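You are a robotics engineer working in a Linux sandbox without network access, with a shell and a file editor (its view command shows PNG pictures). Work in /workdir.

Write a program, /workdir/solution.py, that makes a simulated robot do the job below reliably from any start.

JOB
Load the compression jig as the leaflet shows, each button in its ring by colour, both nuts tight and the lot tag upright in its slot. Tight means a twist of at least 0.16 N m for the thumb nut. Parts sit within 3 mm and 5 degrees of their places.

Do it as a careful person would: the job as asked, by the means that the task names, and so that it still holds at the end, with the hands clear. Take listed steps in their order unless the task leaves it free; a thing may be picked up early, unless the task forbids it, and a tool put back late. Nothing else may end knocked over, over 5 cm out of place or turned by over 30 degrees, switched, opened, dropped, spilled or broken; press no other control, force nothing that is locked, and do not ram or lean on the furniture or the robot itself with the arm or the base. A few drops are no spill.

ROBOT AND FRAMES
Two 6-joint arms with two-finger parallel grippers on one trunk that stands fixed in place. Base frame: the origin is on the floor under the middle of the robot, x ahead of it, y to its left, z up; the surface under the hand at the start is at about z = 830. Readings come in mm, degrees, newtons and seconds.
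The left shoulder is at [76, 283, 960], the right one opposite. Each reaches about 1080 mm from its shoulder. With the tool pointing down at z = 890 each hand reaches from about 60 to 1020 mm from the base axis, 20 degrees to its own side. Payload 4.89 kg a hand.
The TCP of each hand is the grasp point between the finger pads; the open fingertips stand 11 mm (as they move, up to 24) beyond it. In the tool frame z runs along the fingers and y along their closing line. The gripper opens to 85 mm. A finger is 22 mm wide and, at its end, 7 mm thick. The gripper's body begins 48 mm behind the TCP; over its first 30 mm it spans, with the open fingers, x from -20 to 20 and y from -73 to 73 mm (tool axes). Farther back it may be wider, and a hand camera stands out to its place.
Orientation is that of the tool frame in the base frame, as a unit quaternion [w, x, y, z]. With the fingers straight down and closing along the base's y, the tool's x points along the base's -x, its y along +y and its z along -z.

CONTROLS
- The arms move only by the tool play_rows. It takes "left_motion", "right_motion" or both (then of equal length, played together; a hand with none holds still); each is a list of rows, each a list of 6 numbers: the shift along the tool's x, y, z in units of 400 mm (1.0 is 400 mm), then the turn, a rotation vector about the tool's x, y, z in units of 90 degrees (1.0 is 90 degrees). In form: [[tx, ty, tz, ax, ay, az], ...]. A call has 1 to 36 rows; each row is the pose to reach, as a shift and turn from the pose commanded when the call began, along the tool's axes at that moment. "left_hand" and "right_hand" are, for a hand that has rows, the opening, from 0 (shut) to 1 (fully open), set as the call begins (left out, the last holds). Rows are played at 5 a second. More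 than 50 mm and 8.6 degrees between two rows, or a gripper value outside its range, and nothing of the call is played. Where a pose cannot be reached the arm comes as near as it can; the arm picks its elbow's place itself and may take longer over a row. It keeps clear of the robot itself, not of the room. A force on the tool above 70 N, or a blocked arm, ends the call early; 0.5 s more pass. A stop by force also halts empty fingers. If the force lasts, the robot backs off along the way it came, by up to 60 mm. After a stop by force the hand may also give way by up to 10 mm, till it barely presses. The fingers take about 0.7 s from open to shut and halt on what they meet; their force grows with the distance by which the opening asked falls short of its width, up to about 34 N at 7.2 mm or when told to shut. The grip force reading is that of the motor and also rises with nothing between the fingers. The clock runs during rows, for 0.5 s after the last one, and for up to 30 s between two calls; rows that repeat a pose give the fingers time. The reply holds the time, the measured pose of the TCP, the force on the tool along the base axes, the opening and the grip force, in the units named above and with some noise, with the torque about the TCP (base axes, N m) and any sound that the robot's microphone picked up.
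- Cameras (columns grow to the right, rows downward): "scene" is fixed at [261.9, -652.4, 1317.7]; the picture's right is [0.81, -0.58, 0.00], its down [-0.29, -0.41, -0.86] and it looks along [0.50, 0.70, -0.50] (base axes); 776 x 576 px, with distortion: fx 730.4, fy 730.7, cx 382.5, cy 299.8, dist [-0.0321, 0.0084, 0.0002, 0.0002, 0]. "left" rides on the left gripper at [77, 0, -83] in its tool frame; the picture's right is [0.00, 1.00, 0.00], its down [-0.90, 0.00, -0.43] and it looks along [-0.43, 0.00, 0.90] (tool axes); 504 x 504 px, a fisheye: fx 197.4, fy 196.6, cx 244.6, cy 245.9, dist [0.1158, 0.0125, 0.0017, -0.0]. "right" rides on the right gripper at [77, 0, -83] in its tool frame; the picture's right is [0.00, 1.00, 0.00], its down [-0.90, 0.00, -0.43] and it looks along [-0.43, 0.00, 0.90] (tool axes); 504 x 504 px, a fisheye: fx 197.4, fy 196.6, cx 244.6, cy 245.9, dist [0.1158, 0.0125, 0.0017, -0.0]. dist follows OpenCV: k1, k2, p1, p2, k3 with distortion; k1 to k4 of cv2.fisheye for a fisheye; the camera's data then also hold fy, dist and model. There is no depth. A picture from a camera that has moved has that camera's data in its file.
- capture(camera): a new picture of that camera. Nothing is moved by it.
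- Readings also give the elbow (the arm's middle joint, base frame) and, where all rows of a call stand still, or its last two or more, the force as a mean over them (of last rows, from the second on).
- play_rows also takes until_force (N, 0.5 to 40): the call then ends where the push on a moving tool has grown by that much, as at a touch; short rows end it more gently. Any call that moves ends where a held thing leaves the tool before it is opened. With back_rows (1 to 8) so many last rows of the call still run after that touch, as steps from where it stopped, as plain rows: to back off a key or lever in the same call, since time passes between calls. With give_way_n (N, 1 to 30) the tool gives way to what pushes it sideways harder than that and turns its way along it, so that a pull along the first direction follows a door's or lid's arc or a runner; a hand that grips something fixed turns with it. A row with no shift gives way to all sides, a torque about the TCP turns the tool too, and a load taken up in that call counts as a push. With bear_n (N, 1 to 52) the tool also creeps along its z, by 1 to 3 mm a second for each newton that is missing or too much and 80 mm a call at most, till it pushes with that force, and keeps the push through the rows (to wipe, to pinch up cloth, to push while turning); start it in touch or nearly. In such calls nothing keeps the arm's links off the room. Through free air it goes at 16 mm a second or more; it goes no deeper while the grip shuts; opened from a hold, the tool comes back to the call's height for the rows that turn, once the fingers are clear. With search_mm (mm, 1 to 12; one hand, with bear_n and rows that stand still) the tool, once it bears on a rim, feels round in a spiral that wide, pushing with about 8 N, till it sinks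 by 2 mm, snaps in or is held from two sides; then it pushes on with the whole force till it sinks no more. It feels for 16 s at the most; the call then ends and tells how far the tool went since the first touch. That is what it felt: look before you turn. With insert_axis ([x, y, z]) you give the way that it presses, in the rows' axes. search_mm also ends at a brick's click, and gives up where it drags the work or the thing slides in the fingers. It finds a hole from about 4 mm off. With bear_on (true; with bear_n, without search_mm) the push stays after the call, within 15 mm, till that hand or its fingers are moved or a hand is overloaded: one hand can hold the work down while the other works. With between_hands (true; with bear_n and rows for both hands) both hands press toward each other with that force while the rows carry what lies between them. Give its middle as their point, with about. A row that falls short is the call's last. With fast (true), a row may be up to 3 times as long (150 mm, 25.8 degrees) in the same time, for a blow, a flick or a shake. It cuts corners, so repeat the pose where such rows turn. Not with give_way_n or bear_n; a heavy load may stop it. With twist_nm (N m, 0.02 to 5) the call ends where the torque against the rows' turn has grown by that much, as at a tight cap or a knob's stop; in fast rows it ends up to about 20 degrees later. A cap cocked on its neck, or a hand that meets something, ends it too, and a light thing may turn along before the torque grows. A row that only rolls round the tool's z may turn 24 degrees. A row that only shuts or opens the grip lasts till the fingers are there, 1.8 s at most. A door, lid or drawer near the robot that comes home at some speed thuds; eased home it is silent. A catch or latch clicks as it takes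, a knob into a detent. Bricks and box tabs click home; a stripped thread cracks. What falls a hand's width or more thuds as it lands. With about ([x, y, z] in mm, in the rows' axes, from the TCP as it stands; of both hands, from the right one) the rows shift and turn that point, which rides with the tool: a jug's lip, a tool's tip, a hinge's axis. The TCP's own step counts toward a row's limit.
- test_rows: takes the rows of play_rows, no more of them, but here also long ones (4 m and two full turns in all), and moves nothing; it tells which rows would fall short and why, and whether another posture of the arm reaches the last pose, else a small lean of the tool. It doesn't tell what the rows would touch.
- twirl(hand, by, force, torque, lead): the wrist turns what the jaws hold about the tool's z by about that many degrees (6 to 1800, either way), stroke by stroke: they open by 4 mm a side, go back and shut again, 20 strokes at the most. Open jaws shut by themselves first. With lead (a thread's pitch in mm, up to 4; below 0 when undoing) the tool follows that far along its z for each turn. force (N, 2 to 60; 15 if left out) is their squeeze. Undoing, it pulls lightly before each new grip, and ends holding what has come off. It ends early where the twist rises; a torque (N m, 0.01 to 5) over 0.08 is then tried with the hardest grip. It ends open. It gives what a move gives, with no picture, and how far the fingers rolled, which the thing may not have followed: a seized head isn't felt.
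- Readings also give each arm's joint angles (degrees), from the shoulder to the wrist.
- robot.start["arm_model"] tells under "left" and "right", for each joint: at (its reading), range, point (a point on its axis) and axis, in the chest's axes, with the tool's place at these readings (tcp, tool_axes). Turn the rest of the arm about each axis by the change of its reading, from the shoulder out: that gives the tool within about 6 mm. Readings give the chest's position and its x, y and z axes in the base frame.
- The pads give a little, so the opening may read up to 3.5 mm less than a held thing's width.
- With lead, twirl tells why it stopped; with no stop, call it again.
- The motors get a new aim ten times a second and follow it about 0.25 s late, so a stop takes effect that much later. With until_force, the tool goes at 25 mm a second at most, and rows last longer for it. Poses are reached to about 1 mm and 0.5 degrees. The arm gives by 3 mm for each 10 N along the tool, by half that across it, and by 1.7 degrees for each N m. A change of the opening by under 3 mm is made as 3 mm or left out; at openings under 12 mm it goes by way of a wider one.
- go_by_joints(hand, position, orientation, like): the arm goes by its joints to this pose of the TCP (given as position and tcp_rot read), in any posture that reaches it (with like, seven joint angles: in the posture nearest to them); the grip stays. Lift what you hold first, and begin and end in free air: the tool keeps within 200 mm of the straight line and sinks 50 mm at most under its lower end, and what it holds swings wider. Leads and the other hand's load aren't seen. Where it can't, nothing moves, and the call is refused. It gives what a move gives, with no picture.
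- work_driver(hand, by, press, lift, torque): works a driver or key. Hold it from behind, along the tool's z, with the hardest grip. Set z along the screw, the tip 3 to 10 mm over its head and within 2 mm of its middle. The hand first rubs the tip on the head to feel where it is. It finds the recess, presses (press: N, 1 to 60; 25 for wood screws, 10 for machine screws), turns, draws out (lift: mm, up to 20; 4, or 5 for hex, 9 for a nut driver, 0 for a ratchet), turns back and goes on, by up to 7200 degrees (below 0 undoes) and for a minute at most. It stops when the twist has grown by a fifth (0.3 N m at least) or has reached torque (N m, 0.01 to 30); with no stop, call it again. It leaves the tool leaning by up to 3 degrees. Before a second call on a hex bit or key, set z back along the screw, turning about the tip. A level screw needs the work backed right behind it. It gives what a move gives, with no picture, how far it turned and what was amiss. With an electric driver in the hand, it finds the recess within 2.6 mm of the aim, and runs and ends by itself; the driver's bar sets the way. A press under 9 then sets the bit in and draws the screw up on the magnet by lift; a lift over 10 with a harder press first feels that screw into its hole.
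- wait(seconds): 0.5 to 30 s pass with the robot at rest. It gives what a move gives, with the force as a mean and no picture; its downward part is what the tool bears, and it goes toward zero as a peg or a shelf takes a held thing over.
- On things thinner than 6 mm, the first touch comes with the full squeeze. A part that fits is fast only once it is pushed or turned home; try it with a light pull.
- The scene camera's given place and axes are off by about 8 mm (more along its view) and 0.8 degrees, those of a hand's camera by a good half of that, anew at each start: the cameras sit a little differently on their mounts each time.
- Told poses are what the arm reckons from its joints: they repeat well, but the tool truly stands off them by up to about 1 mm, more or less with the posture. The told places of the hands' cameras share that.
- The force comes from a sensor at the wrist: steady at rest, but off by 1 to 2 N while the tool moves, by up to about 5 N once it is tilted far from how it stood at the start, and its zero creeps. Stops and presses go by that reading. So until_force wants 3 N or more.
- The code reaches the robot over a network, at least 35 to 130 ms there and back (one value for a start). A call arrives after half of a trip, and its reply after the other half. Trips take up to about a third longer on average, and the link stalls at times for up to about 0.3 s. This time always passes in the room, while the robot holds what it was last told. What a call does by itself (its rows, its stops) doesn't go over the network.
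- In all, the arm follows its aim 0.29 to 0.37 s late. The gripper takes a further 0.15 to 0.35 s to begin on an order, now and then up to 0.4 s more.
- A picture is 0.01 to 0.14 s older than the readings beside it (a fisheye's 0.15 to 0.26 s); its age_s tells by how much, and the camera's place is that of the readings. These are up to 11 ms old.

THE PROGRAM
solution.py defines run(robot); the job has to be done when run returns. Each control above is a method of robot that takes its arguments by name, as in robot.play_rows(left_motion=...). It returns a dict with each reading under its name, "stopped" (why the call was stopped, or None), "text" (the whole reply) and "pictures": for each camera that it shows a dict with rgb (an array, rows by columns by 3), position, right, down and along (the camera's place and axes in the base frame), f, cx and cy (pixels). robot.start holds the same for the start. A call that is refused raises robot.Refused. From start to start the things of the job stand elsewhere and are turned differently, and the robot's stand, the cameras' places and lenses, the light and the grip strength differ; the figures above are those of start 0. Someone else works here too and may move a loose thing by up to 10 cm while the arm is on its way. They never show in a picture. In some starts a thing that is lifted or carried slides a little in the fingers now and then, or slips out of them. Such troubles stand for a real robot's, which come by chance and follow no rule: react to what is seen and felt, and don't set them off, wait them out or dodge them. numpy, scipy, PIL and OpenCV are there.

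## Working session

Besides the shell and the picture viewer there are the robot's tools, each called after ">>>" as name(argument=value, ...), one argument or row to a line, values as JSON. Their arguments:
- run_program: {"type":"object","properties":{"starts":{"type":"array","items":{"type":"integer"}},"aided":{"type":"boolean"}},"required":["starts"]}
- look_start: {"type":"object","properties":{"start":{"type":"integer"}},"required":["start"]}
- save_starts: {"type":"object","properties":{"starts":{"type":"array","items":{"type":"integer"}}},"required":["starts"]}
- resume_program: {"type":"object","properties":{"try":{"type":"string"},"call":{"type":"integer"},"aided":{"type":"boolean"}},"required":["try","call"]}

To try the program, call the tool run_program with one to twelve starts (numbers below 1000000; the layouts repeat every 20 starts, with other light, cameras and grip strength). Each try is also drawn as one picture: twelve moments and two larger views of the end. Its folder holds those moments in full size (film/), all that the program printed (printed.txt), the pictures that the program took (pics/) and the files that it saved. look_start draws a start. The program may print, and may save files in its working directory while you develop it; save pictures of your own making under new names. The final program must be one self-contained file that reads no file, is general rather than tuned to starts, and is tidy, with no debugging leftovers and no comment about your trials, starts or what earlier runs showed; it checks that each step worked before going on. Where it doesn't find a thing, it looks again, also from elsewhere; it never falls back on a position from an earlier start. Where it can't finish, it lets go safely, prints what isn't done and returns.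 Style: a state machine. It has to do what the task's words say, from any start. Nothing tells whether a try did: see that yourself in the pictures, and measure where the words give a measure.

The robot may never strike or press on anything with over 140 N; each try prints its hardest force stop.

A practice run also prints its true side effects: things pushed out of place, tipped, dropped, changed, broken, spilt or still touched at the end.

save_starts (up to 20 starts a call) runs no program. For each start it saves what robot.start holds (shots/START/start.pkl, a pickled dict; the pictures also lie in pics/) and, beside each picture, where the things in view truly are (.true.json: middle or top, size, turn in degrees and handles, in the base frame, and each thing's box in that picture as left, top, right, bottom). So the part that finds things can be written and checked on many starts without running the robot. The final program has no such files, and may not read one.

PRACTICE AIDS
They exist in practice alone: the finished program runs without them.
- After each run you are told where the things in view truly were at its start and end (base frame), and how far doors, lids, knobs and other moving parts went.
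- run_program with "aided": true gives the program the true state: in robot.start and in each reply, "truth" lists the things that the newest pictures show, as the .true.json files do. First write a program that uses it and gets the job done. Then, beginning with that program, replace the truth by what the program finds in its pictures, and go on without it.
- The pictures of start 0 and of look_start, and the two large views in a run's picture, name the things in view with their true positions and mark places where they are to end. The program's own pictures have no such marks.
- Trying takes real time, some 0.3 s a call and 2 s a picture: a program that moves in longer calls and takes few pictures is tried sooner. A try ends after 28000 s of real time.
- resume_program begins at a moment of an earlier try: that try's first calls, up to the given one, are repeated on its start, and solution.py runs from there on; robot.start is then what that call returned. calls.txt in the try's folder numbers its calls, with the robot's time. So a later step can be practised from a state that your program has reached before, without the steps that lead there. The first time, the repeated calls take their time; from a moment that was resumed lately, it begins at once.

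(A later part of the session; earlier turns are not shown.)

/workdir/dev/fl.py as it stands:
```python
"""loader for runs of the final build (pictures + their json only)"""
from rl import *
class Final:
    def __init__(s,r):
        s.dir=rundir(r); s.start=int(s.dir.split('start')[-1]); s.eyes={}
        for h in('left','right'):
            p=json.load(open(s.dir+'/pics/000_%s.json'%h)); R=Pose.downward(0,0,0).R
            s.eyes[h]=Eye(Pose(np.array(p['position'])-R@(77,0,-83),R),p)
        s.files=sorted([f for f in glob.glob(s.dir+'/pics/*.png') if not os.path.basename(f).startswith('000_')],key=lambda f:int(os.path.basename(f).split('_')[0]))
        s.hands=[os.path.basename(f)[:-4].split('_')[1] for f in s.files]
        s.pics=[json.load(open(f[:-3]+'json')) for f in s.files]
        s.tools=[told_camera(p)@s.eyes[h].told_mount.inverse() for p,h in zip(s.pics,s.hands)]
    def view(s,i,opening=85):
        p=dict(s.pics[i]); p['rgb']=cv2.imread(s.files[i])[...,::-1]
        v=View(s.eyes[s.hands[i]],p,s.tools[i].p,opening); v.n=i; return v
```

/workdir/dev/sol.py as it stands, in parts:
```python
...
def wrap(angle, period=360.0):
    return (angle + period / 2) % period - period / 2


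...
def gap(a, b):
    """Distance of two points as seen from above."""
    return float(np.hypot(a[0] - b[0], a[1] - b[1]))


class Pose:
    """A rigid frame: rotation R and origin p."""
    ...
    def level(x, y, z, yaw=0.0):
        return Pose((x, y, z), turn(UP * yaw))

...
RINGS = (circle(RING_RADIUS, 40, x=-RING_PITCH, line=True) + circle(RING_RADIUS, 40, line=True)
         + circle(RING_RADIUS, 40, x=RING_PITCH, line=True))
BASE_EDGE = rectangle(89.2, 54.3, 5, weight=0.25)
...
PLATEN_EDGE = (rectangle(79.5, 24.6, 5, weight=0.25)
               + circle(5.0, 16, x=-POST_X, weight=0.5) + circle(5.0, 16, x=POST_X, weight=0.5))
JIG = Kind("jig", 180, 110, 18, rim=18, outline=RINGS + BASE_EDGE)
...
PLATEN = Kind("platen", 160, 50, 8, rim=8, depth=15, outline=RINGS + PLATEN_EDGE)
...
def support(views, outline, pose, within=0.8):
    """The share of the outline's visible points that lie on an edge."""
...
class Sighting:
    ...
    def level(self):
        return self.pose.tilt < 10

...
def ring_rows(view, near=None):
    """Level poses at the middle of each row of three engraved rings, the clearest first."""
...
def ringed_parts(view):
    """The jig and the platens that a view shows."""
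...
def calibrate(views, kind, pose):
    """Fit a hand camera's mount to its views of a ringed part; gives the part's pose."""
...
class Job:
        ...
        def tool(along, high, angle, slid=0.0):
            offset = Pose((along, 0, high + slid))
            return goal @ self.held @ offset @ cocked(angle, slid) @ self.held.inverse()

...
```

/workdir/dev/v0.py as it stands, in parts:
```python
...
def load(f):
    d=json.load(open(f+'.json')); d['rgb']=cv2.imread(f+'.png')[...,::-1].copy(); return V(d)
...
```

View /workdir/dev/a.png

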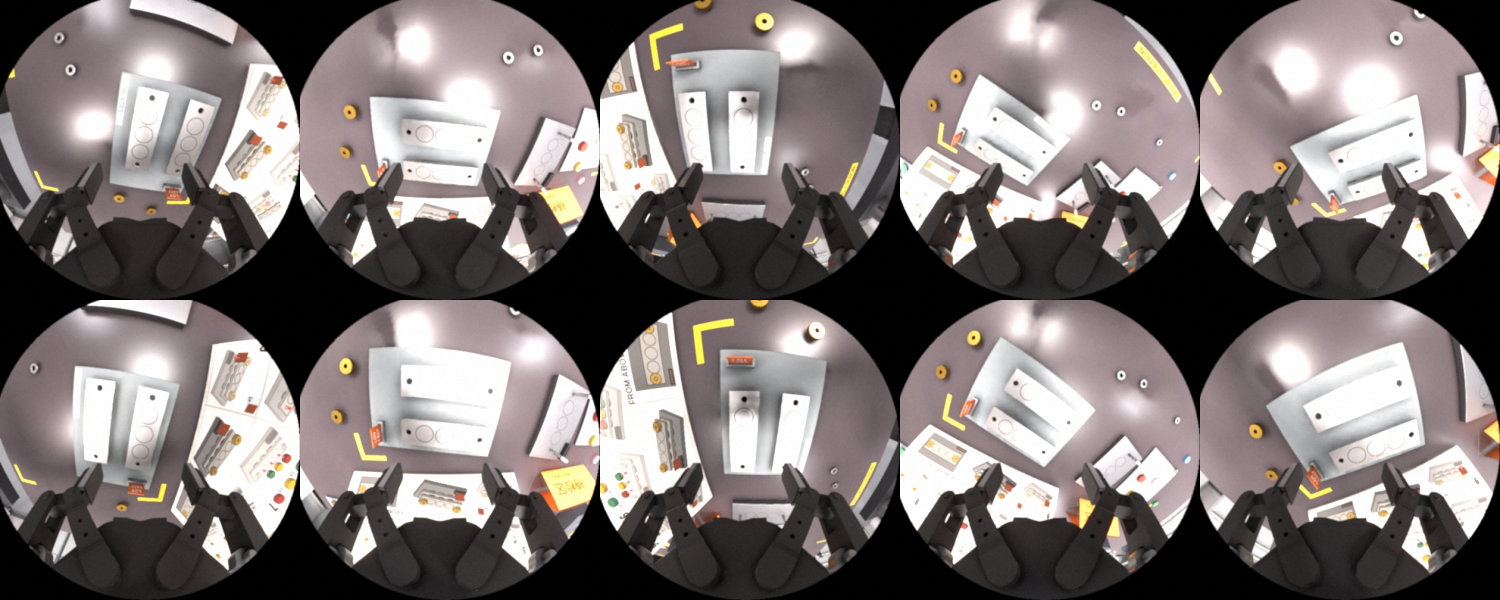

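```bash
cd /workdir/dev && cat > w6.py <<'EOF'
from fl import *
import multiprocessing as mp
cv2.setNumThreads(1)
def groups(r):
    g=[]
    for i in range(len(r.files)-4):
        t=r.tools[i:i+5]
        if all(abs(wrap(a.yaw-y))<4 for a,y in zip(t,(-85,0,85,30,-30))): g.append(i)
    return g
def one(d):
    r=Final(d); T=json.load(open('/workdir/shots/%d/pics/000_scene.true.json'%(r.start%20)))['things']
    T=[t for t in T if t['name'] in('platen','compression jig')]
    G=groups(r); out=[]
    if not G: return d
    seen=[(r.hands[i],x) for i in range(G[0]) for x in ringed_parts(r.view(i))]
    cnt=[''.join(h[0] for h,x in seen if gap(x.middle,t['centre'])<25) for t in T]
    for i in G:
        V=[r.view(k) for k in range(i,i+5)]; p=V[1].tool.p
        t=min(T,key=lambda t:gap(t['centre'],p)); kind=PLATEN if t['name']=='platen' else JIG
        near=[x for h,x in seen if gap(x.middle,p)<20]
        g=Pose.level(*p[:2],854 if kind is PLATEN else 848,max(near,key=lambda x:x.score).pose.yaw if near else t['yaw'])
        n=sum(bool([w for w in ring_rows(v,g.p) if gap(w.p,g.p)<25]) for v in V)
        pose=calibrate(V,kind,g); e=V[0].eye
        out.append('%s %s n%d %s'%(r.hands[i][0],kind.name[:3],n,'FAIL' if pose is None else '%.2f/%.2f'%(support(V,RINGS,pose,0.5),support(V,PLATEN_EDGE if kind is PLATEN else BASE_EDGE,pose))))
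        e.mount=e.told_mount
    return '%s %s %s'%(d.split('/')[-1],cnt,' | '.join(out))
if __name__=='__main__':
    ds=[d for a in sys.argv[1:] for d in sorted(glob.glob('/workdir/runs/%s*'%a))]
    with mp.Pool(2) as P:
        for o in P.imap(one,ds): print(o,flush=True)
EOF
export OMP_NUM_THREADS=1 OPENBLAS_NUM_THREADS=1; timeout 570 python w6.py 058 057 056 055 045 042 039 021
```

```text
058_start120 ['llllrr', 'llrrrrrr', 'lrrrr'] r jig n5 0.98/0.94 | l jig n5 0.98/0.92
058_start121 ['lllrrr', 'rrrr', 'rrrr'] r jig n5 1.00/0.93 | l jig n5 1.00/0.95
058_start122 ['lllllr', 'llr', 'llrr'] r pla n3 FAIL | r pla n3 FAIL | r pla n2 FAIL | r pla n4 FAIL | l jig n5 0.99/0.92
058_start123 ['llllrrr', 'lrrrrrrr', 'rrrr'] r jig n5 0.98/0.93 | l jig n5 0.99/0.96
058_start126 ['llllrr', 'llrrrrrrrr', 'lrrrrr'] r pla n5 0.99/0.91 | l jig n5 1.00/0.95
058_start127 ['llllrr', 'llrrrrr', 'lrrrr'] r jig n5 1.00/0.95 | l jig n5 0.99/0.97
057_start100 ['llllllrr', 'lllrrrrr', 'lrrrr'] r jig n5 0.99/0.93 | l jig n5 0.99/0.94
057_start101 ['lllrrr', 'rrrrr', 'rrrr'] r jig n5 0.99/0.93 | l jig n5 1.00/0.94
057_start102 ['lllllr', 'llrrrr', 'llrrrr'] r pla n5 0.99/0.87 | l jig n5 0.99/0.90
057_start103 ['llllrrr', 'lrrrrrrrr', 'rrrrr'] r jig n5 0.98/0.94 | l jig n5 0.99/0.95
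057_start104 ['lllrrr', 'lrrrrrr', 'lrrrrr'] r jig n5 0.98/0.92 | l jig n5 0.99/0.92
057_start105 ['lllrr', 'rr', 'lrrr'] r jig n5 0.98/0.92 | l jig n5 0.99/0.93
057_start106 ['llllrr', 'llrrrr', 'lrr'] r pla n5 0.94/0.83 | l jig n5 1.00/0.94
057_start107 ['llllrrr', 'llrrrrrr', 'lrrrrr'] r jig n5 1.00/0.95 | l jig n5 1.00/0.95
057_start108 ['llllrrr', 'lrrrrrr', 'rrr'] r jig n5 0.99/0.93 | l jig n5 1.00/0.94
057_start109 ['llllrr', 'lrrrr', 'lrrrr'] r jig n5 1.00/0.93 | l jig n5 0.99/0.92
056_start91 ['llllrr', 'rrrrr', 'rrrr'] r jig n5 0.99/0.91 | l jig n5 0.99/0.91
056_start92 ['lllrrr', 'rrrr', 'rrrr'] r jig n5 1.00/0.91 | l jig n5 1.00/0.89
056_start93 ['llrrrr', 'rrrr', 'rrrr'] r jig n5 0.99/0.93 | l jig n5 1.00/0.92
056_start94 ['llllrrrrr', 'rrrr', 'rr'] r jig n5 0.99/0.95 | l jig n5 1.00/0.94
056_start95 ['llrrr', 'rrrr', 'rrr'] r jig n5 1.00/0.94 | l jig n5 1.00/0.95
056_start96 ['llllr', 'lrrrr', 'lrrrr'] r jig n5 0.99/0.96 | l jig n5 1.00/0.91
056_start97 ['llllrr', 'lrrrrr', 'rrrrr'] r jig n5 0.98/0.92 | l jig n5 0.99/0.91
056_start98 ['lllrrr', 'rrrrrr', 'rrrr'] r jig n5 0.99/0.91 | l jig n5 1.00/0.89
055_start63 ['llllrrr', 'lrrrrrrr', 'rrrrr'] r jig n5 0.99/0.94 | l jig n5 0.99/0.96
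055_start64 ['lllrrr', 'lrrrrr', 'rrrr'] r jig n5 0.99/0.92 | l jig n5 0.98/0.92
055_start68 ['llllrr', 'lrrrrrrrr', 'rrrrr'] r jig n5 1.00/0.93 | l jig n5 1.00/0.93
055_start82 ['lllllr', 'llrrrrr', 'llrrr'] r pla n5 1.00/0.91 | l jig n5 0.98/0.92
055_start87 ['lllrr', 'llrrrrrr', 'lrrrrr'] r jig n5 1.00/0.95 | l jig n5 1.00/0.93
055_start90 ['llllrr', 'llrrrr', 'lrrrr'] r jig n5 1.00/0.95 | l jig n5 0.99/0.95
045_start61 ['lllrrr', 'rrrr', 'rrr'] r jig n5 0.99/0.91 | l jig n5 1.00/0.94
045_start62 ['lllllr', 'llrr', 'llrrr'] r pla n5 0.95/0.88 | l jig n5 0.99/0.92
045_start67 ['llllrr', 'llrrrr', 'lrrrr'] r jig n5 1.00/0.93 | l jig n5 0.99/0.94
045_start70 ['llllrr', 'llrrrrr', 'lrrrr'] r pla n5 0.99/0.90 | l jig n5 1.00/0.95
045_start80 ['llllllrr', 'lrrrrr', 'llrrrr'] r jig n5 0.98/0.89 | l jig n5 0.98/0.91
045_start86 ['llllllrr', 'llrrrrrr', 'lrrrr'] r jig n5 1.00/0.94 | l jig n4 0.99/0.97
042_start45 ['lllrrr', 'rrrrr', 'rrrrr'] r jig n5 0.99/0.92 | l jig n5 0.99/0.89
042_start56 ['llllr', 'lrrrr', 'lrrrr'] r jig n5 1.00/0.94 | l jig n5 1.00/0.92
042_start58 ['lllrrr', 'rrrr', 'rrrr'] r jig n5 1.00/0.93 | l jig n5 1.00/0.94
042_start59 ['llllrr', 'llrrrrrr', 'lrrrrr'] r jig n5 1.00/0.93 | l jig n5 1.00/0.95
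042_start60 ['llllllrr', 'llrrrrr', 'llrrrr'] r jig n5 0.98/0.93 | l jig n5 0.98/0.94
042_start73 ['llrrrr', 'rrrr', 'rrrr'] r jig n5 0.99/0.94 | l jig n5 0.99/0.95
039_start49 ['llllrr', 'lrr', 'lrrr'] r jig n5 1.00/0.94 | l jig n5 1.00/0.88
039_start50 ['llllrr', 'llrrrrr', 'lrrrr'] r pla n5 0.99/0.84 | l jig n5 1.00/0.95
039_start51 ['llllrr', 'rrrrr', 'rrrrr'] r jig n5 0.99/0.92 | l jig n5 0.98/0.93
039_start54 ['lllllrrrr', 'rrr', 'rrrr'] r jig n5 1.00/0.94 | l jig n5 1.00/0.94
039_start56 ['llllr', 'lrrrr', 'lrrrr'] r jig n5 1.00/0.93 | l jig n5 1.00/0.92
039_start57 ['llllrr', 'lrrrrr', 'rrrrr'] r jig n5 0.99/0.90 | l jig n5 0.99/0.92
021_start40 ['llllllrr', 'llrrrrr', 'lrrrr'] r jig n5 0.99/0.88 | l jig n5 0.98/0.92
021_start41 ['lllrrr', 'rrrr', 'rrrr'] r jig n5 1.00/0.94 | l jig n5 0.99/0.93
021_start42 ['lllllr', 'llrrrr', 'llrrrr'] r pla n5 1.00/0.91 | l jig n5 0.98/0.92
021_start43 ['llllrrr', 'lrrrrrr', 'rrrrr'] r jig n5 0.99/0.96 | l jig n5 0.98/0.96
021_start44 ['lllrrr', 'rrrrr', 'rrrrr'] r jig n5 0.98/0.91 | l jig n5 0.99/0.92
021_start48 ['llllrr', 'lrrrrr', 'rrr'] r jig n5 0.97/0.96 | l jig n5 1.00/0.92
```

```bash
cd /workdir; ls; ls dev; wc -l dev/src/*.py solution.py; cat dev/src/d_find.py
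```

```text
dev
pics
runs
shots
solution.py
start0
a.png
base.py
build.sh
cands.pkl
chk.py
col.pkl
collect1.py
collect2.py
colours.pkl
cols2.pkl
cols3.pkl
data.py
e1.py
e2.py
ed.py
exp1.py
exp10.py
exp11.py
exp12.py
exp13.py
exp15.py
exp16.py
exp17.py
exp18.py
exp2.py
exp5.py
exp6.py
exp7.py
exp8.py
exp9.py
fl.py
g1.py
g2.py
held_data.py
hook.py
leaf0.png
m0.png
m1.png
m2.png
m3.png
m4.png
mk.sh
only.sh
p1.py
p2.py
p3.py
p4.py
res.py
rl.py
s1.py
s2.py
sol.py
solution_dev_021.py
src
src_021
src_039
src_045
src_054
src_057
src_058
t1.py
t10.py
t11.py
t12.py
t13.py
t14.py
t15.py
t16.py
t17.py
t18.py
t19.py
t2.py
t3.py
t4.py
t5.py
t6.py
t7.py
t8.py
t9.pkl
t9.py
t9_new.txt
t9_old.txt
tr.sh
trace016.txt
tum.py
u1.py
u2.out
u2.py
u3.py
u4.py
u5.py
u6.py
u7.py
u8.py
u9.py
v0.py
w1.py
w2.py
w3.py
w4.py
w5.py
w6.py
   124 dev/src/a_geometry.py
   148 dev/src/b_models.py
   246 dev/src/c_vision.py
   109 dev/src/d_find.py
   233 dev/src/e_round.py
   186 dev/src/f_bench.py
   164 dev/src/g_hand.py
   511 dev/src/h_job.py
  1721 solution.py
  3442 total
# ---------------------------------------------------------- finding things

@dataclass(eq=False)
class Sighting:
    """A part as it was seen, and how well its outline fitted. Only a button has a colour."""
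    kind: Kind
    pose: Pose
    score: float
    colour: str = None

    @property
    def middle(self):
        """The middle of what the fingers close on."""
        return self.pose.apply((0, 0, -self.kind.rim / 2))

    @property
    def level(self):
        return self.pose.tilt < 10

    @property
    def on_edge(self):
        return self.pose.tilt > STEEP

    @property
    def upturned(self):
        return self.level and self.pose.R[2, 2] < 0

    def overlaps(self, point, margin=0.0):
        x, y, _ = self.pose.local((*point[:2], self.pose.p[2]))
        return abs(x) < self.kind.length / 2 + margin and abs(y) < self.kind.width / 2 + margin


def distinct(sightings, apart):
    """The best of the sightings at each place."""
    ranked = sorted(sightings, key=lambda sighting: -sighting.score)
    return [a for i, a in enumerate(ranked) if all(gap(a.middle, b.middle) > apart for b in ranked[:i])]


def ring_rows(view, near=None):
    """Level poses at the middle of each row of three engraved rings, the clearest first."""
    kernel = annulus(RING_RADIUS, 0.9)[0] - annulus(RING_RADIUS - 4, 1.5)[0]
    rows = []
    for z in BASE_TOP + np.array([3, -8, 14, 25]):
        grid = level_grid(view.camera.p, 260, 300, z) if near is None else level_grid(near, 95, 95, z)
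        grey = view.plan(grid).mean(2)
        dip = cv2.GaussianBlur(grey, (0, 0), 2.5) - cv2.GaussianBlur(grey, (0, 0), 0.8)
        dip = np.tanh(dip / 3) * view.shows(grid)
        response = cv2.filter2D(dip.astype(np.float32), -1, kernel)
        places = tuple(peaks(response, 0.22, 8)[:40].T)
        rings, clarity = grid[places], response[places]
        for m, middle in enumerate(rings):
            around = np.flatnonzero(abs(np.linalg.norm(rings - middle, axis=1) - RING_PITCH) < 3)
            for a, b in itertools.combinations(around, 2):
                if gap((rings[a] + rings[b]) / 2, middle) < 1.6:
                    along = rings[b] - rings[a]
                    pose = Pose.level(*rings[[a, b, m]].mean(0), np.degrees(np.arctan2(along[1], along[0])))
                    rows.append(Sighting(PLATEN, pose, clarity[[a, b, m]].min()))
    return [row.pose for row in distinct(rows, 25)]


def face_slot(views, pose):
    """The jig's pose, turned half round if that brings the slot onto the dark block."""
    block = level_grid(SLOT_XY, 18, 4, 6, 2).reshape(-1, 3)
    options = (pose, pose @ HALF_TURN)
    shade = [np.median(np.vstack([view.colours(points)[view.shows(points)] for view in views]))
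             for points in (option.apply(block) for option in options)]
    return options[int(np.argmin(shade))] if min(shade) < 0.8 * max(shade) else None


def ringed_parts(view):
    """The jig and the platens that a view shows."""
    found = []
    for row in ring_rows(view):
        pose = align([view], RINGS, row, (LOOSE, LOOSE, 10, 0.01, 0.01, LOOSE), (2, 1.5))
        options = []
        for kind, edge in ((JIG, BASE_EDGE), (PLATEN, PLATEN_EDGE)):
            fitted = align([view], kind.outline, pose, (LOOSE, LOOSE, 10, 0.5, 0.5, LOOSE), (2, 1.5))
            options.append((min(support([view], edge, fitted), support([view], RINGS, fitted)), kind, fitted))
        certainty, kind, pose = max(options, key=lambda option: option[0])
        if certainty > 0.5 and abs(pose.p[2] - BASE_TOP) < 30:
            found.append(Sighting(kind, pose, certainty))
    return found


def calibrate(views, kind, pose):
    """Fit a hand camera's mount to its views of a ringed part; gives the part's pose."""
    eye = views[0].eye
    eye.mount = eye.told_mount
    matched = []
    for view in views:
        rows = [row for row in ring_rows(view, pose.p) if gap(row.p, pose.p) < 25]
        if rows:
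            row = Pose.level(*rows[0].p, pose.yaw + wrap(rows[0].yaw - pose.yaw, 180))
            matched.append((view, align([view], RINGS, row, (LOOSE, LOOSE, 10, 0.01, 0.01, LOOSE))))
    if len(matched) < 3:
        return None

    # Each view alone puts the part elsewhere; a shift of the camera explains that.
    matrix = np.vstack([np.hstack([np.eye(3)[:, :2], -view.tool.R]) for view, _ in matched])
    target = np.concatenate([seen.p - UP * pose.p[2] for _, seen in matched])
    x, y, *shift = np.linalg.lstsq(matrix, target, rcond=None)[0]
    eye.mount = eye.mount.shifted(shift)
    pose = Pose.level(x, y, pose.p[2], np.median([seen.yaw - pose.yaw for _, seen in matched]) + pose.yaw)
    pose = align(views, RINGS, pose, LEVEL_PLAY, (3, 2), eye=eye)
    pose = align(views, kind.outline, pose, LEVEL_PLAY, (2, 1.5, 1.5), eye=eye)
    eye.calibrated = support(views, RINGS, pose, within=0.5) > 0.6
    return pose if eye.calibrated else None
```

```bash
cd /workdir; cat dev/w6.py; cat dev/fl.py
```

```text
from fl import *
import multiprocessing as mp
cv2.setNumThreads(1)
def groups(r):
    g=[]
    for i in range(len(r.files)-4):
        t=r.tools[i:i+5]
        if all(abs(wrap(a.yaw-y))<4 for a,y in zip(t,(-85,0,85,30,-30))): g.append(i)
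    return g
def one(d):
    r=Final(d); T=json.load(open('/workdir/shots/%d/pics/000_scene.true.json'%(r.start%20)))['things']
    T=[t for t in T if t['name'] in('platen','compression jig')]
    G=groups(r); out=[]
    if not G: return d
    seen=[(r.hands[i],x) for i in range(G[0]) for x in ringed_parts(r.view(i))]
    cnt=[''.join(h[0] for h,x in seen if gap(x.middle,t['centre'])<25) for t in T]
    for i in G:
        V=[r.view(k) for k in range(i,i+5)]; p=V[1].tool.p
        t=min(T,key=lambda t:gap(t['centre'],p)); kind=PLATEN if t['name']=='platen' else JIG
        near=[x for h,x in seen if gap(x.middle,p)<20]
        g=Pose.level(*p[:2],854 if kind is PLATEN else 848,max(near,key=lambda x:x.score).pose.yaw if near else t['yaw'])
        n=sum(bool([w for w in ring_rows(v,g.p) if gap(w.p,g.p)<25]) for v in V)
        pose=calibrate(V,kind,g); e=V[0].eye
        out.append('%s %s n%d %s'%(r.hands[i][0],kind.name[:3],n,'FAIL' if pose is None else '%.2f/%.2f'%(support(V,RINGS,pose,0.5),support(V,PLATEN_EDGE if kind is PLATEN else BASE_EDGE,pose))))
        e.mount=e.told_mount
    return '%s %s %s'%(d.split('/')[-1],cnt,' | '.join(out))
if __name__=='__main__':
    ds=[d for a in sys.argv[1:] for d in sorted(glob.glob('/workdir/runs/%s*'%a))]
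    with mp.Pool(2) as P:
        for o in P.imap(one,ds): print(o,flush=True)
"""loader for runs of the final build (pictures + their json only)"""
from rl import *
class Final:
    def __init__(s,r):
        s.dir=rundir(r); s.start=int(s.dir.split('start')[-1]); s.eyes={}
        for h in('left','right'):
            p=json.load(open(s.dir+'/pics/000_%s.json'%h)); R=Pose.downward(0,0,0).R
            s.eyes[h]=Eye(Pose(np.array(p['position'])-R@(77,0,-83),R),p)
        s.files=sorted([f for f in glob.glob(s.dir+'/pics/*.png') if not os.path.basename(f).startswith('000_')],key=lambda f:int(os.path.basename(f).split('_')[0]))
        s.hands=[os.path.basename(f)[:-4].split('_')[1] for f in s.files]
        s.pics=[json.load(open(f[:-3]+'json')) for f in s.files]
        s.tools=[told_camera(p)@s.eyes[h].told_mount.inverse() for p,h in zip(s.pics,s.hands)]
    def view(s,i,opening=85):
        p=dict(s.pics[i]); p['rgb']=cv2.imread(s.files[i])[...,::-1]
        v=View(s.eyes[s.hands[i]],p,s.tools[i].p,opening); v.n=i; return v
```

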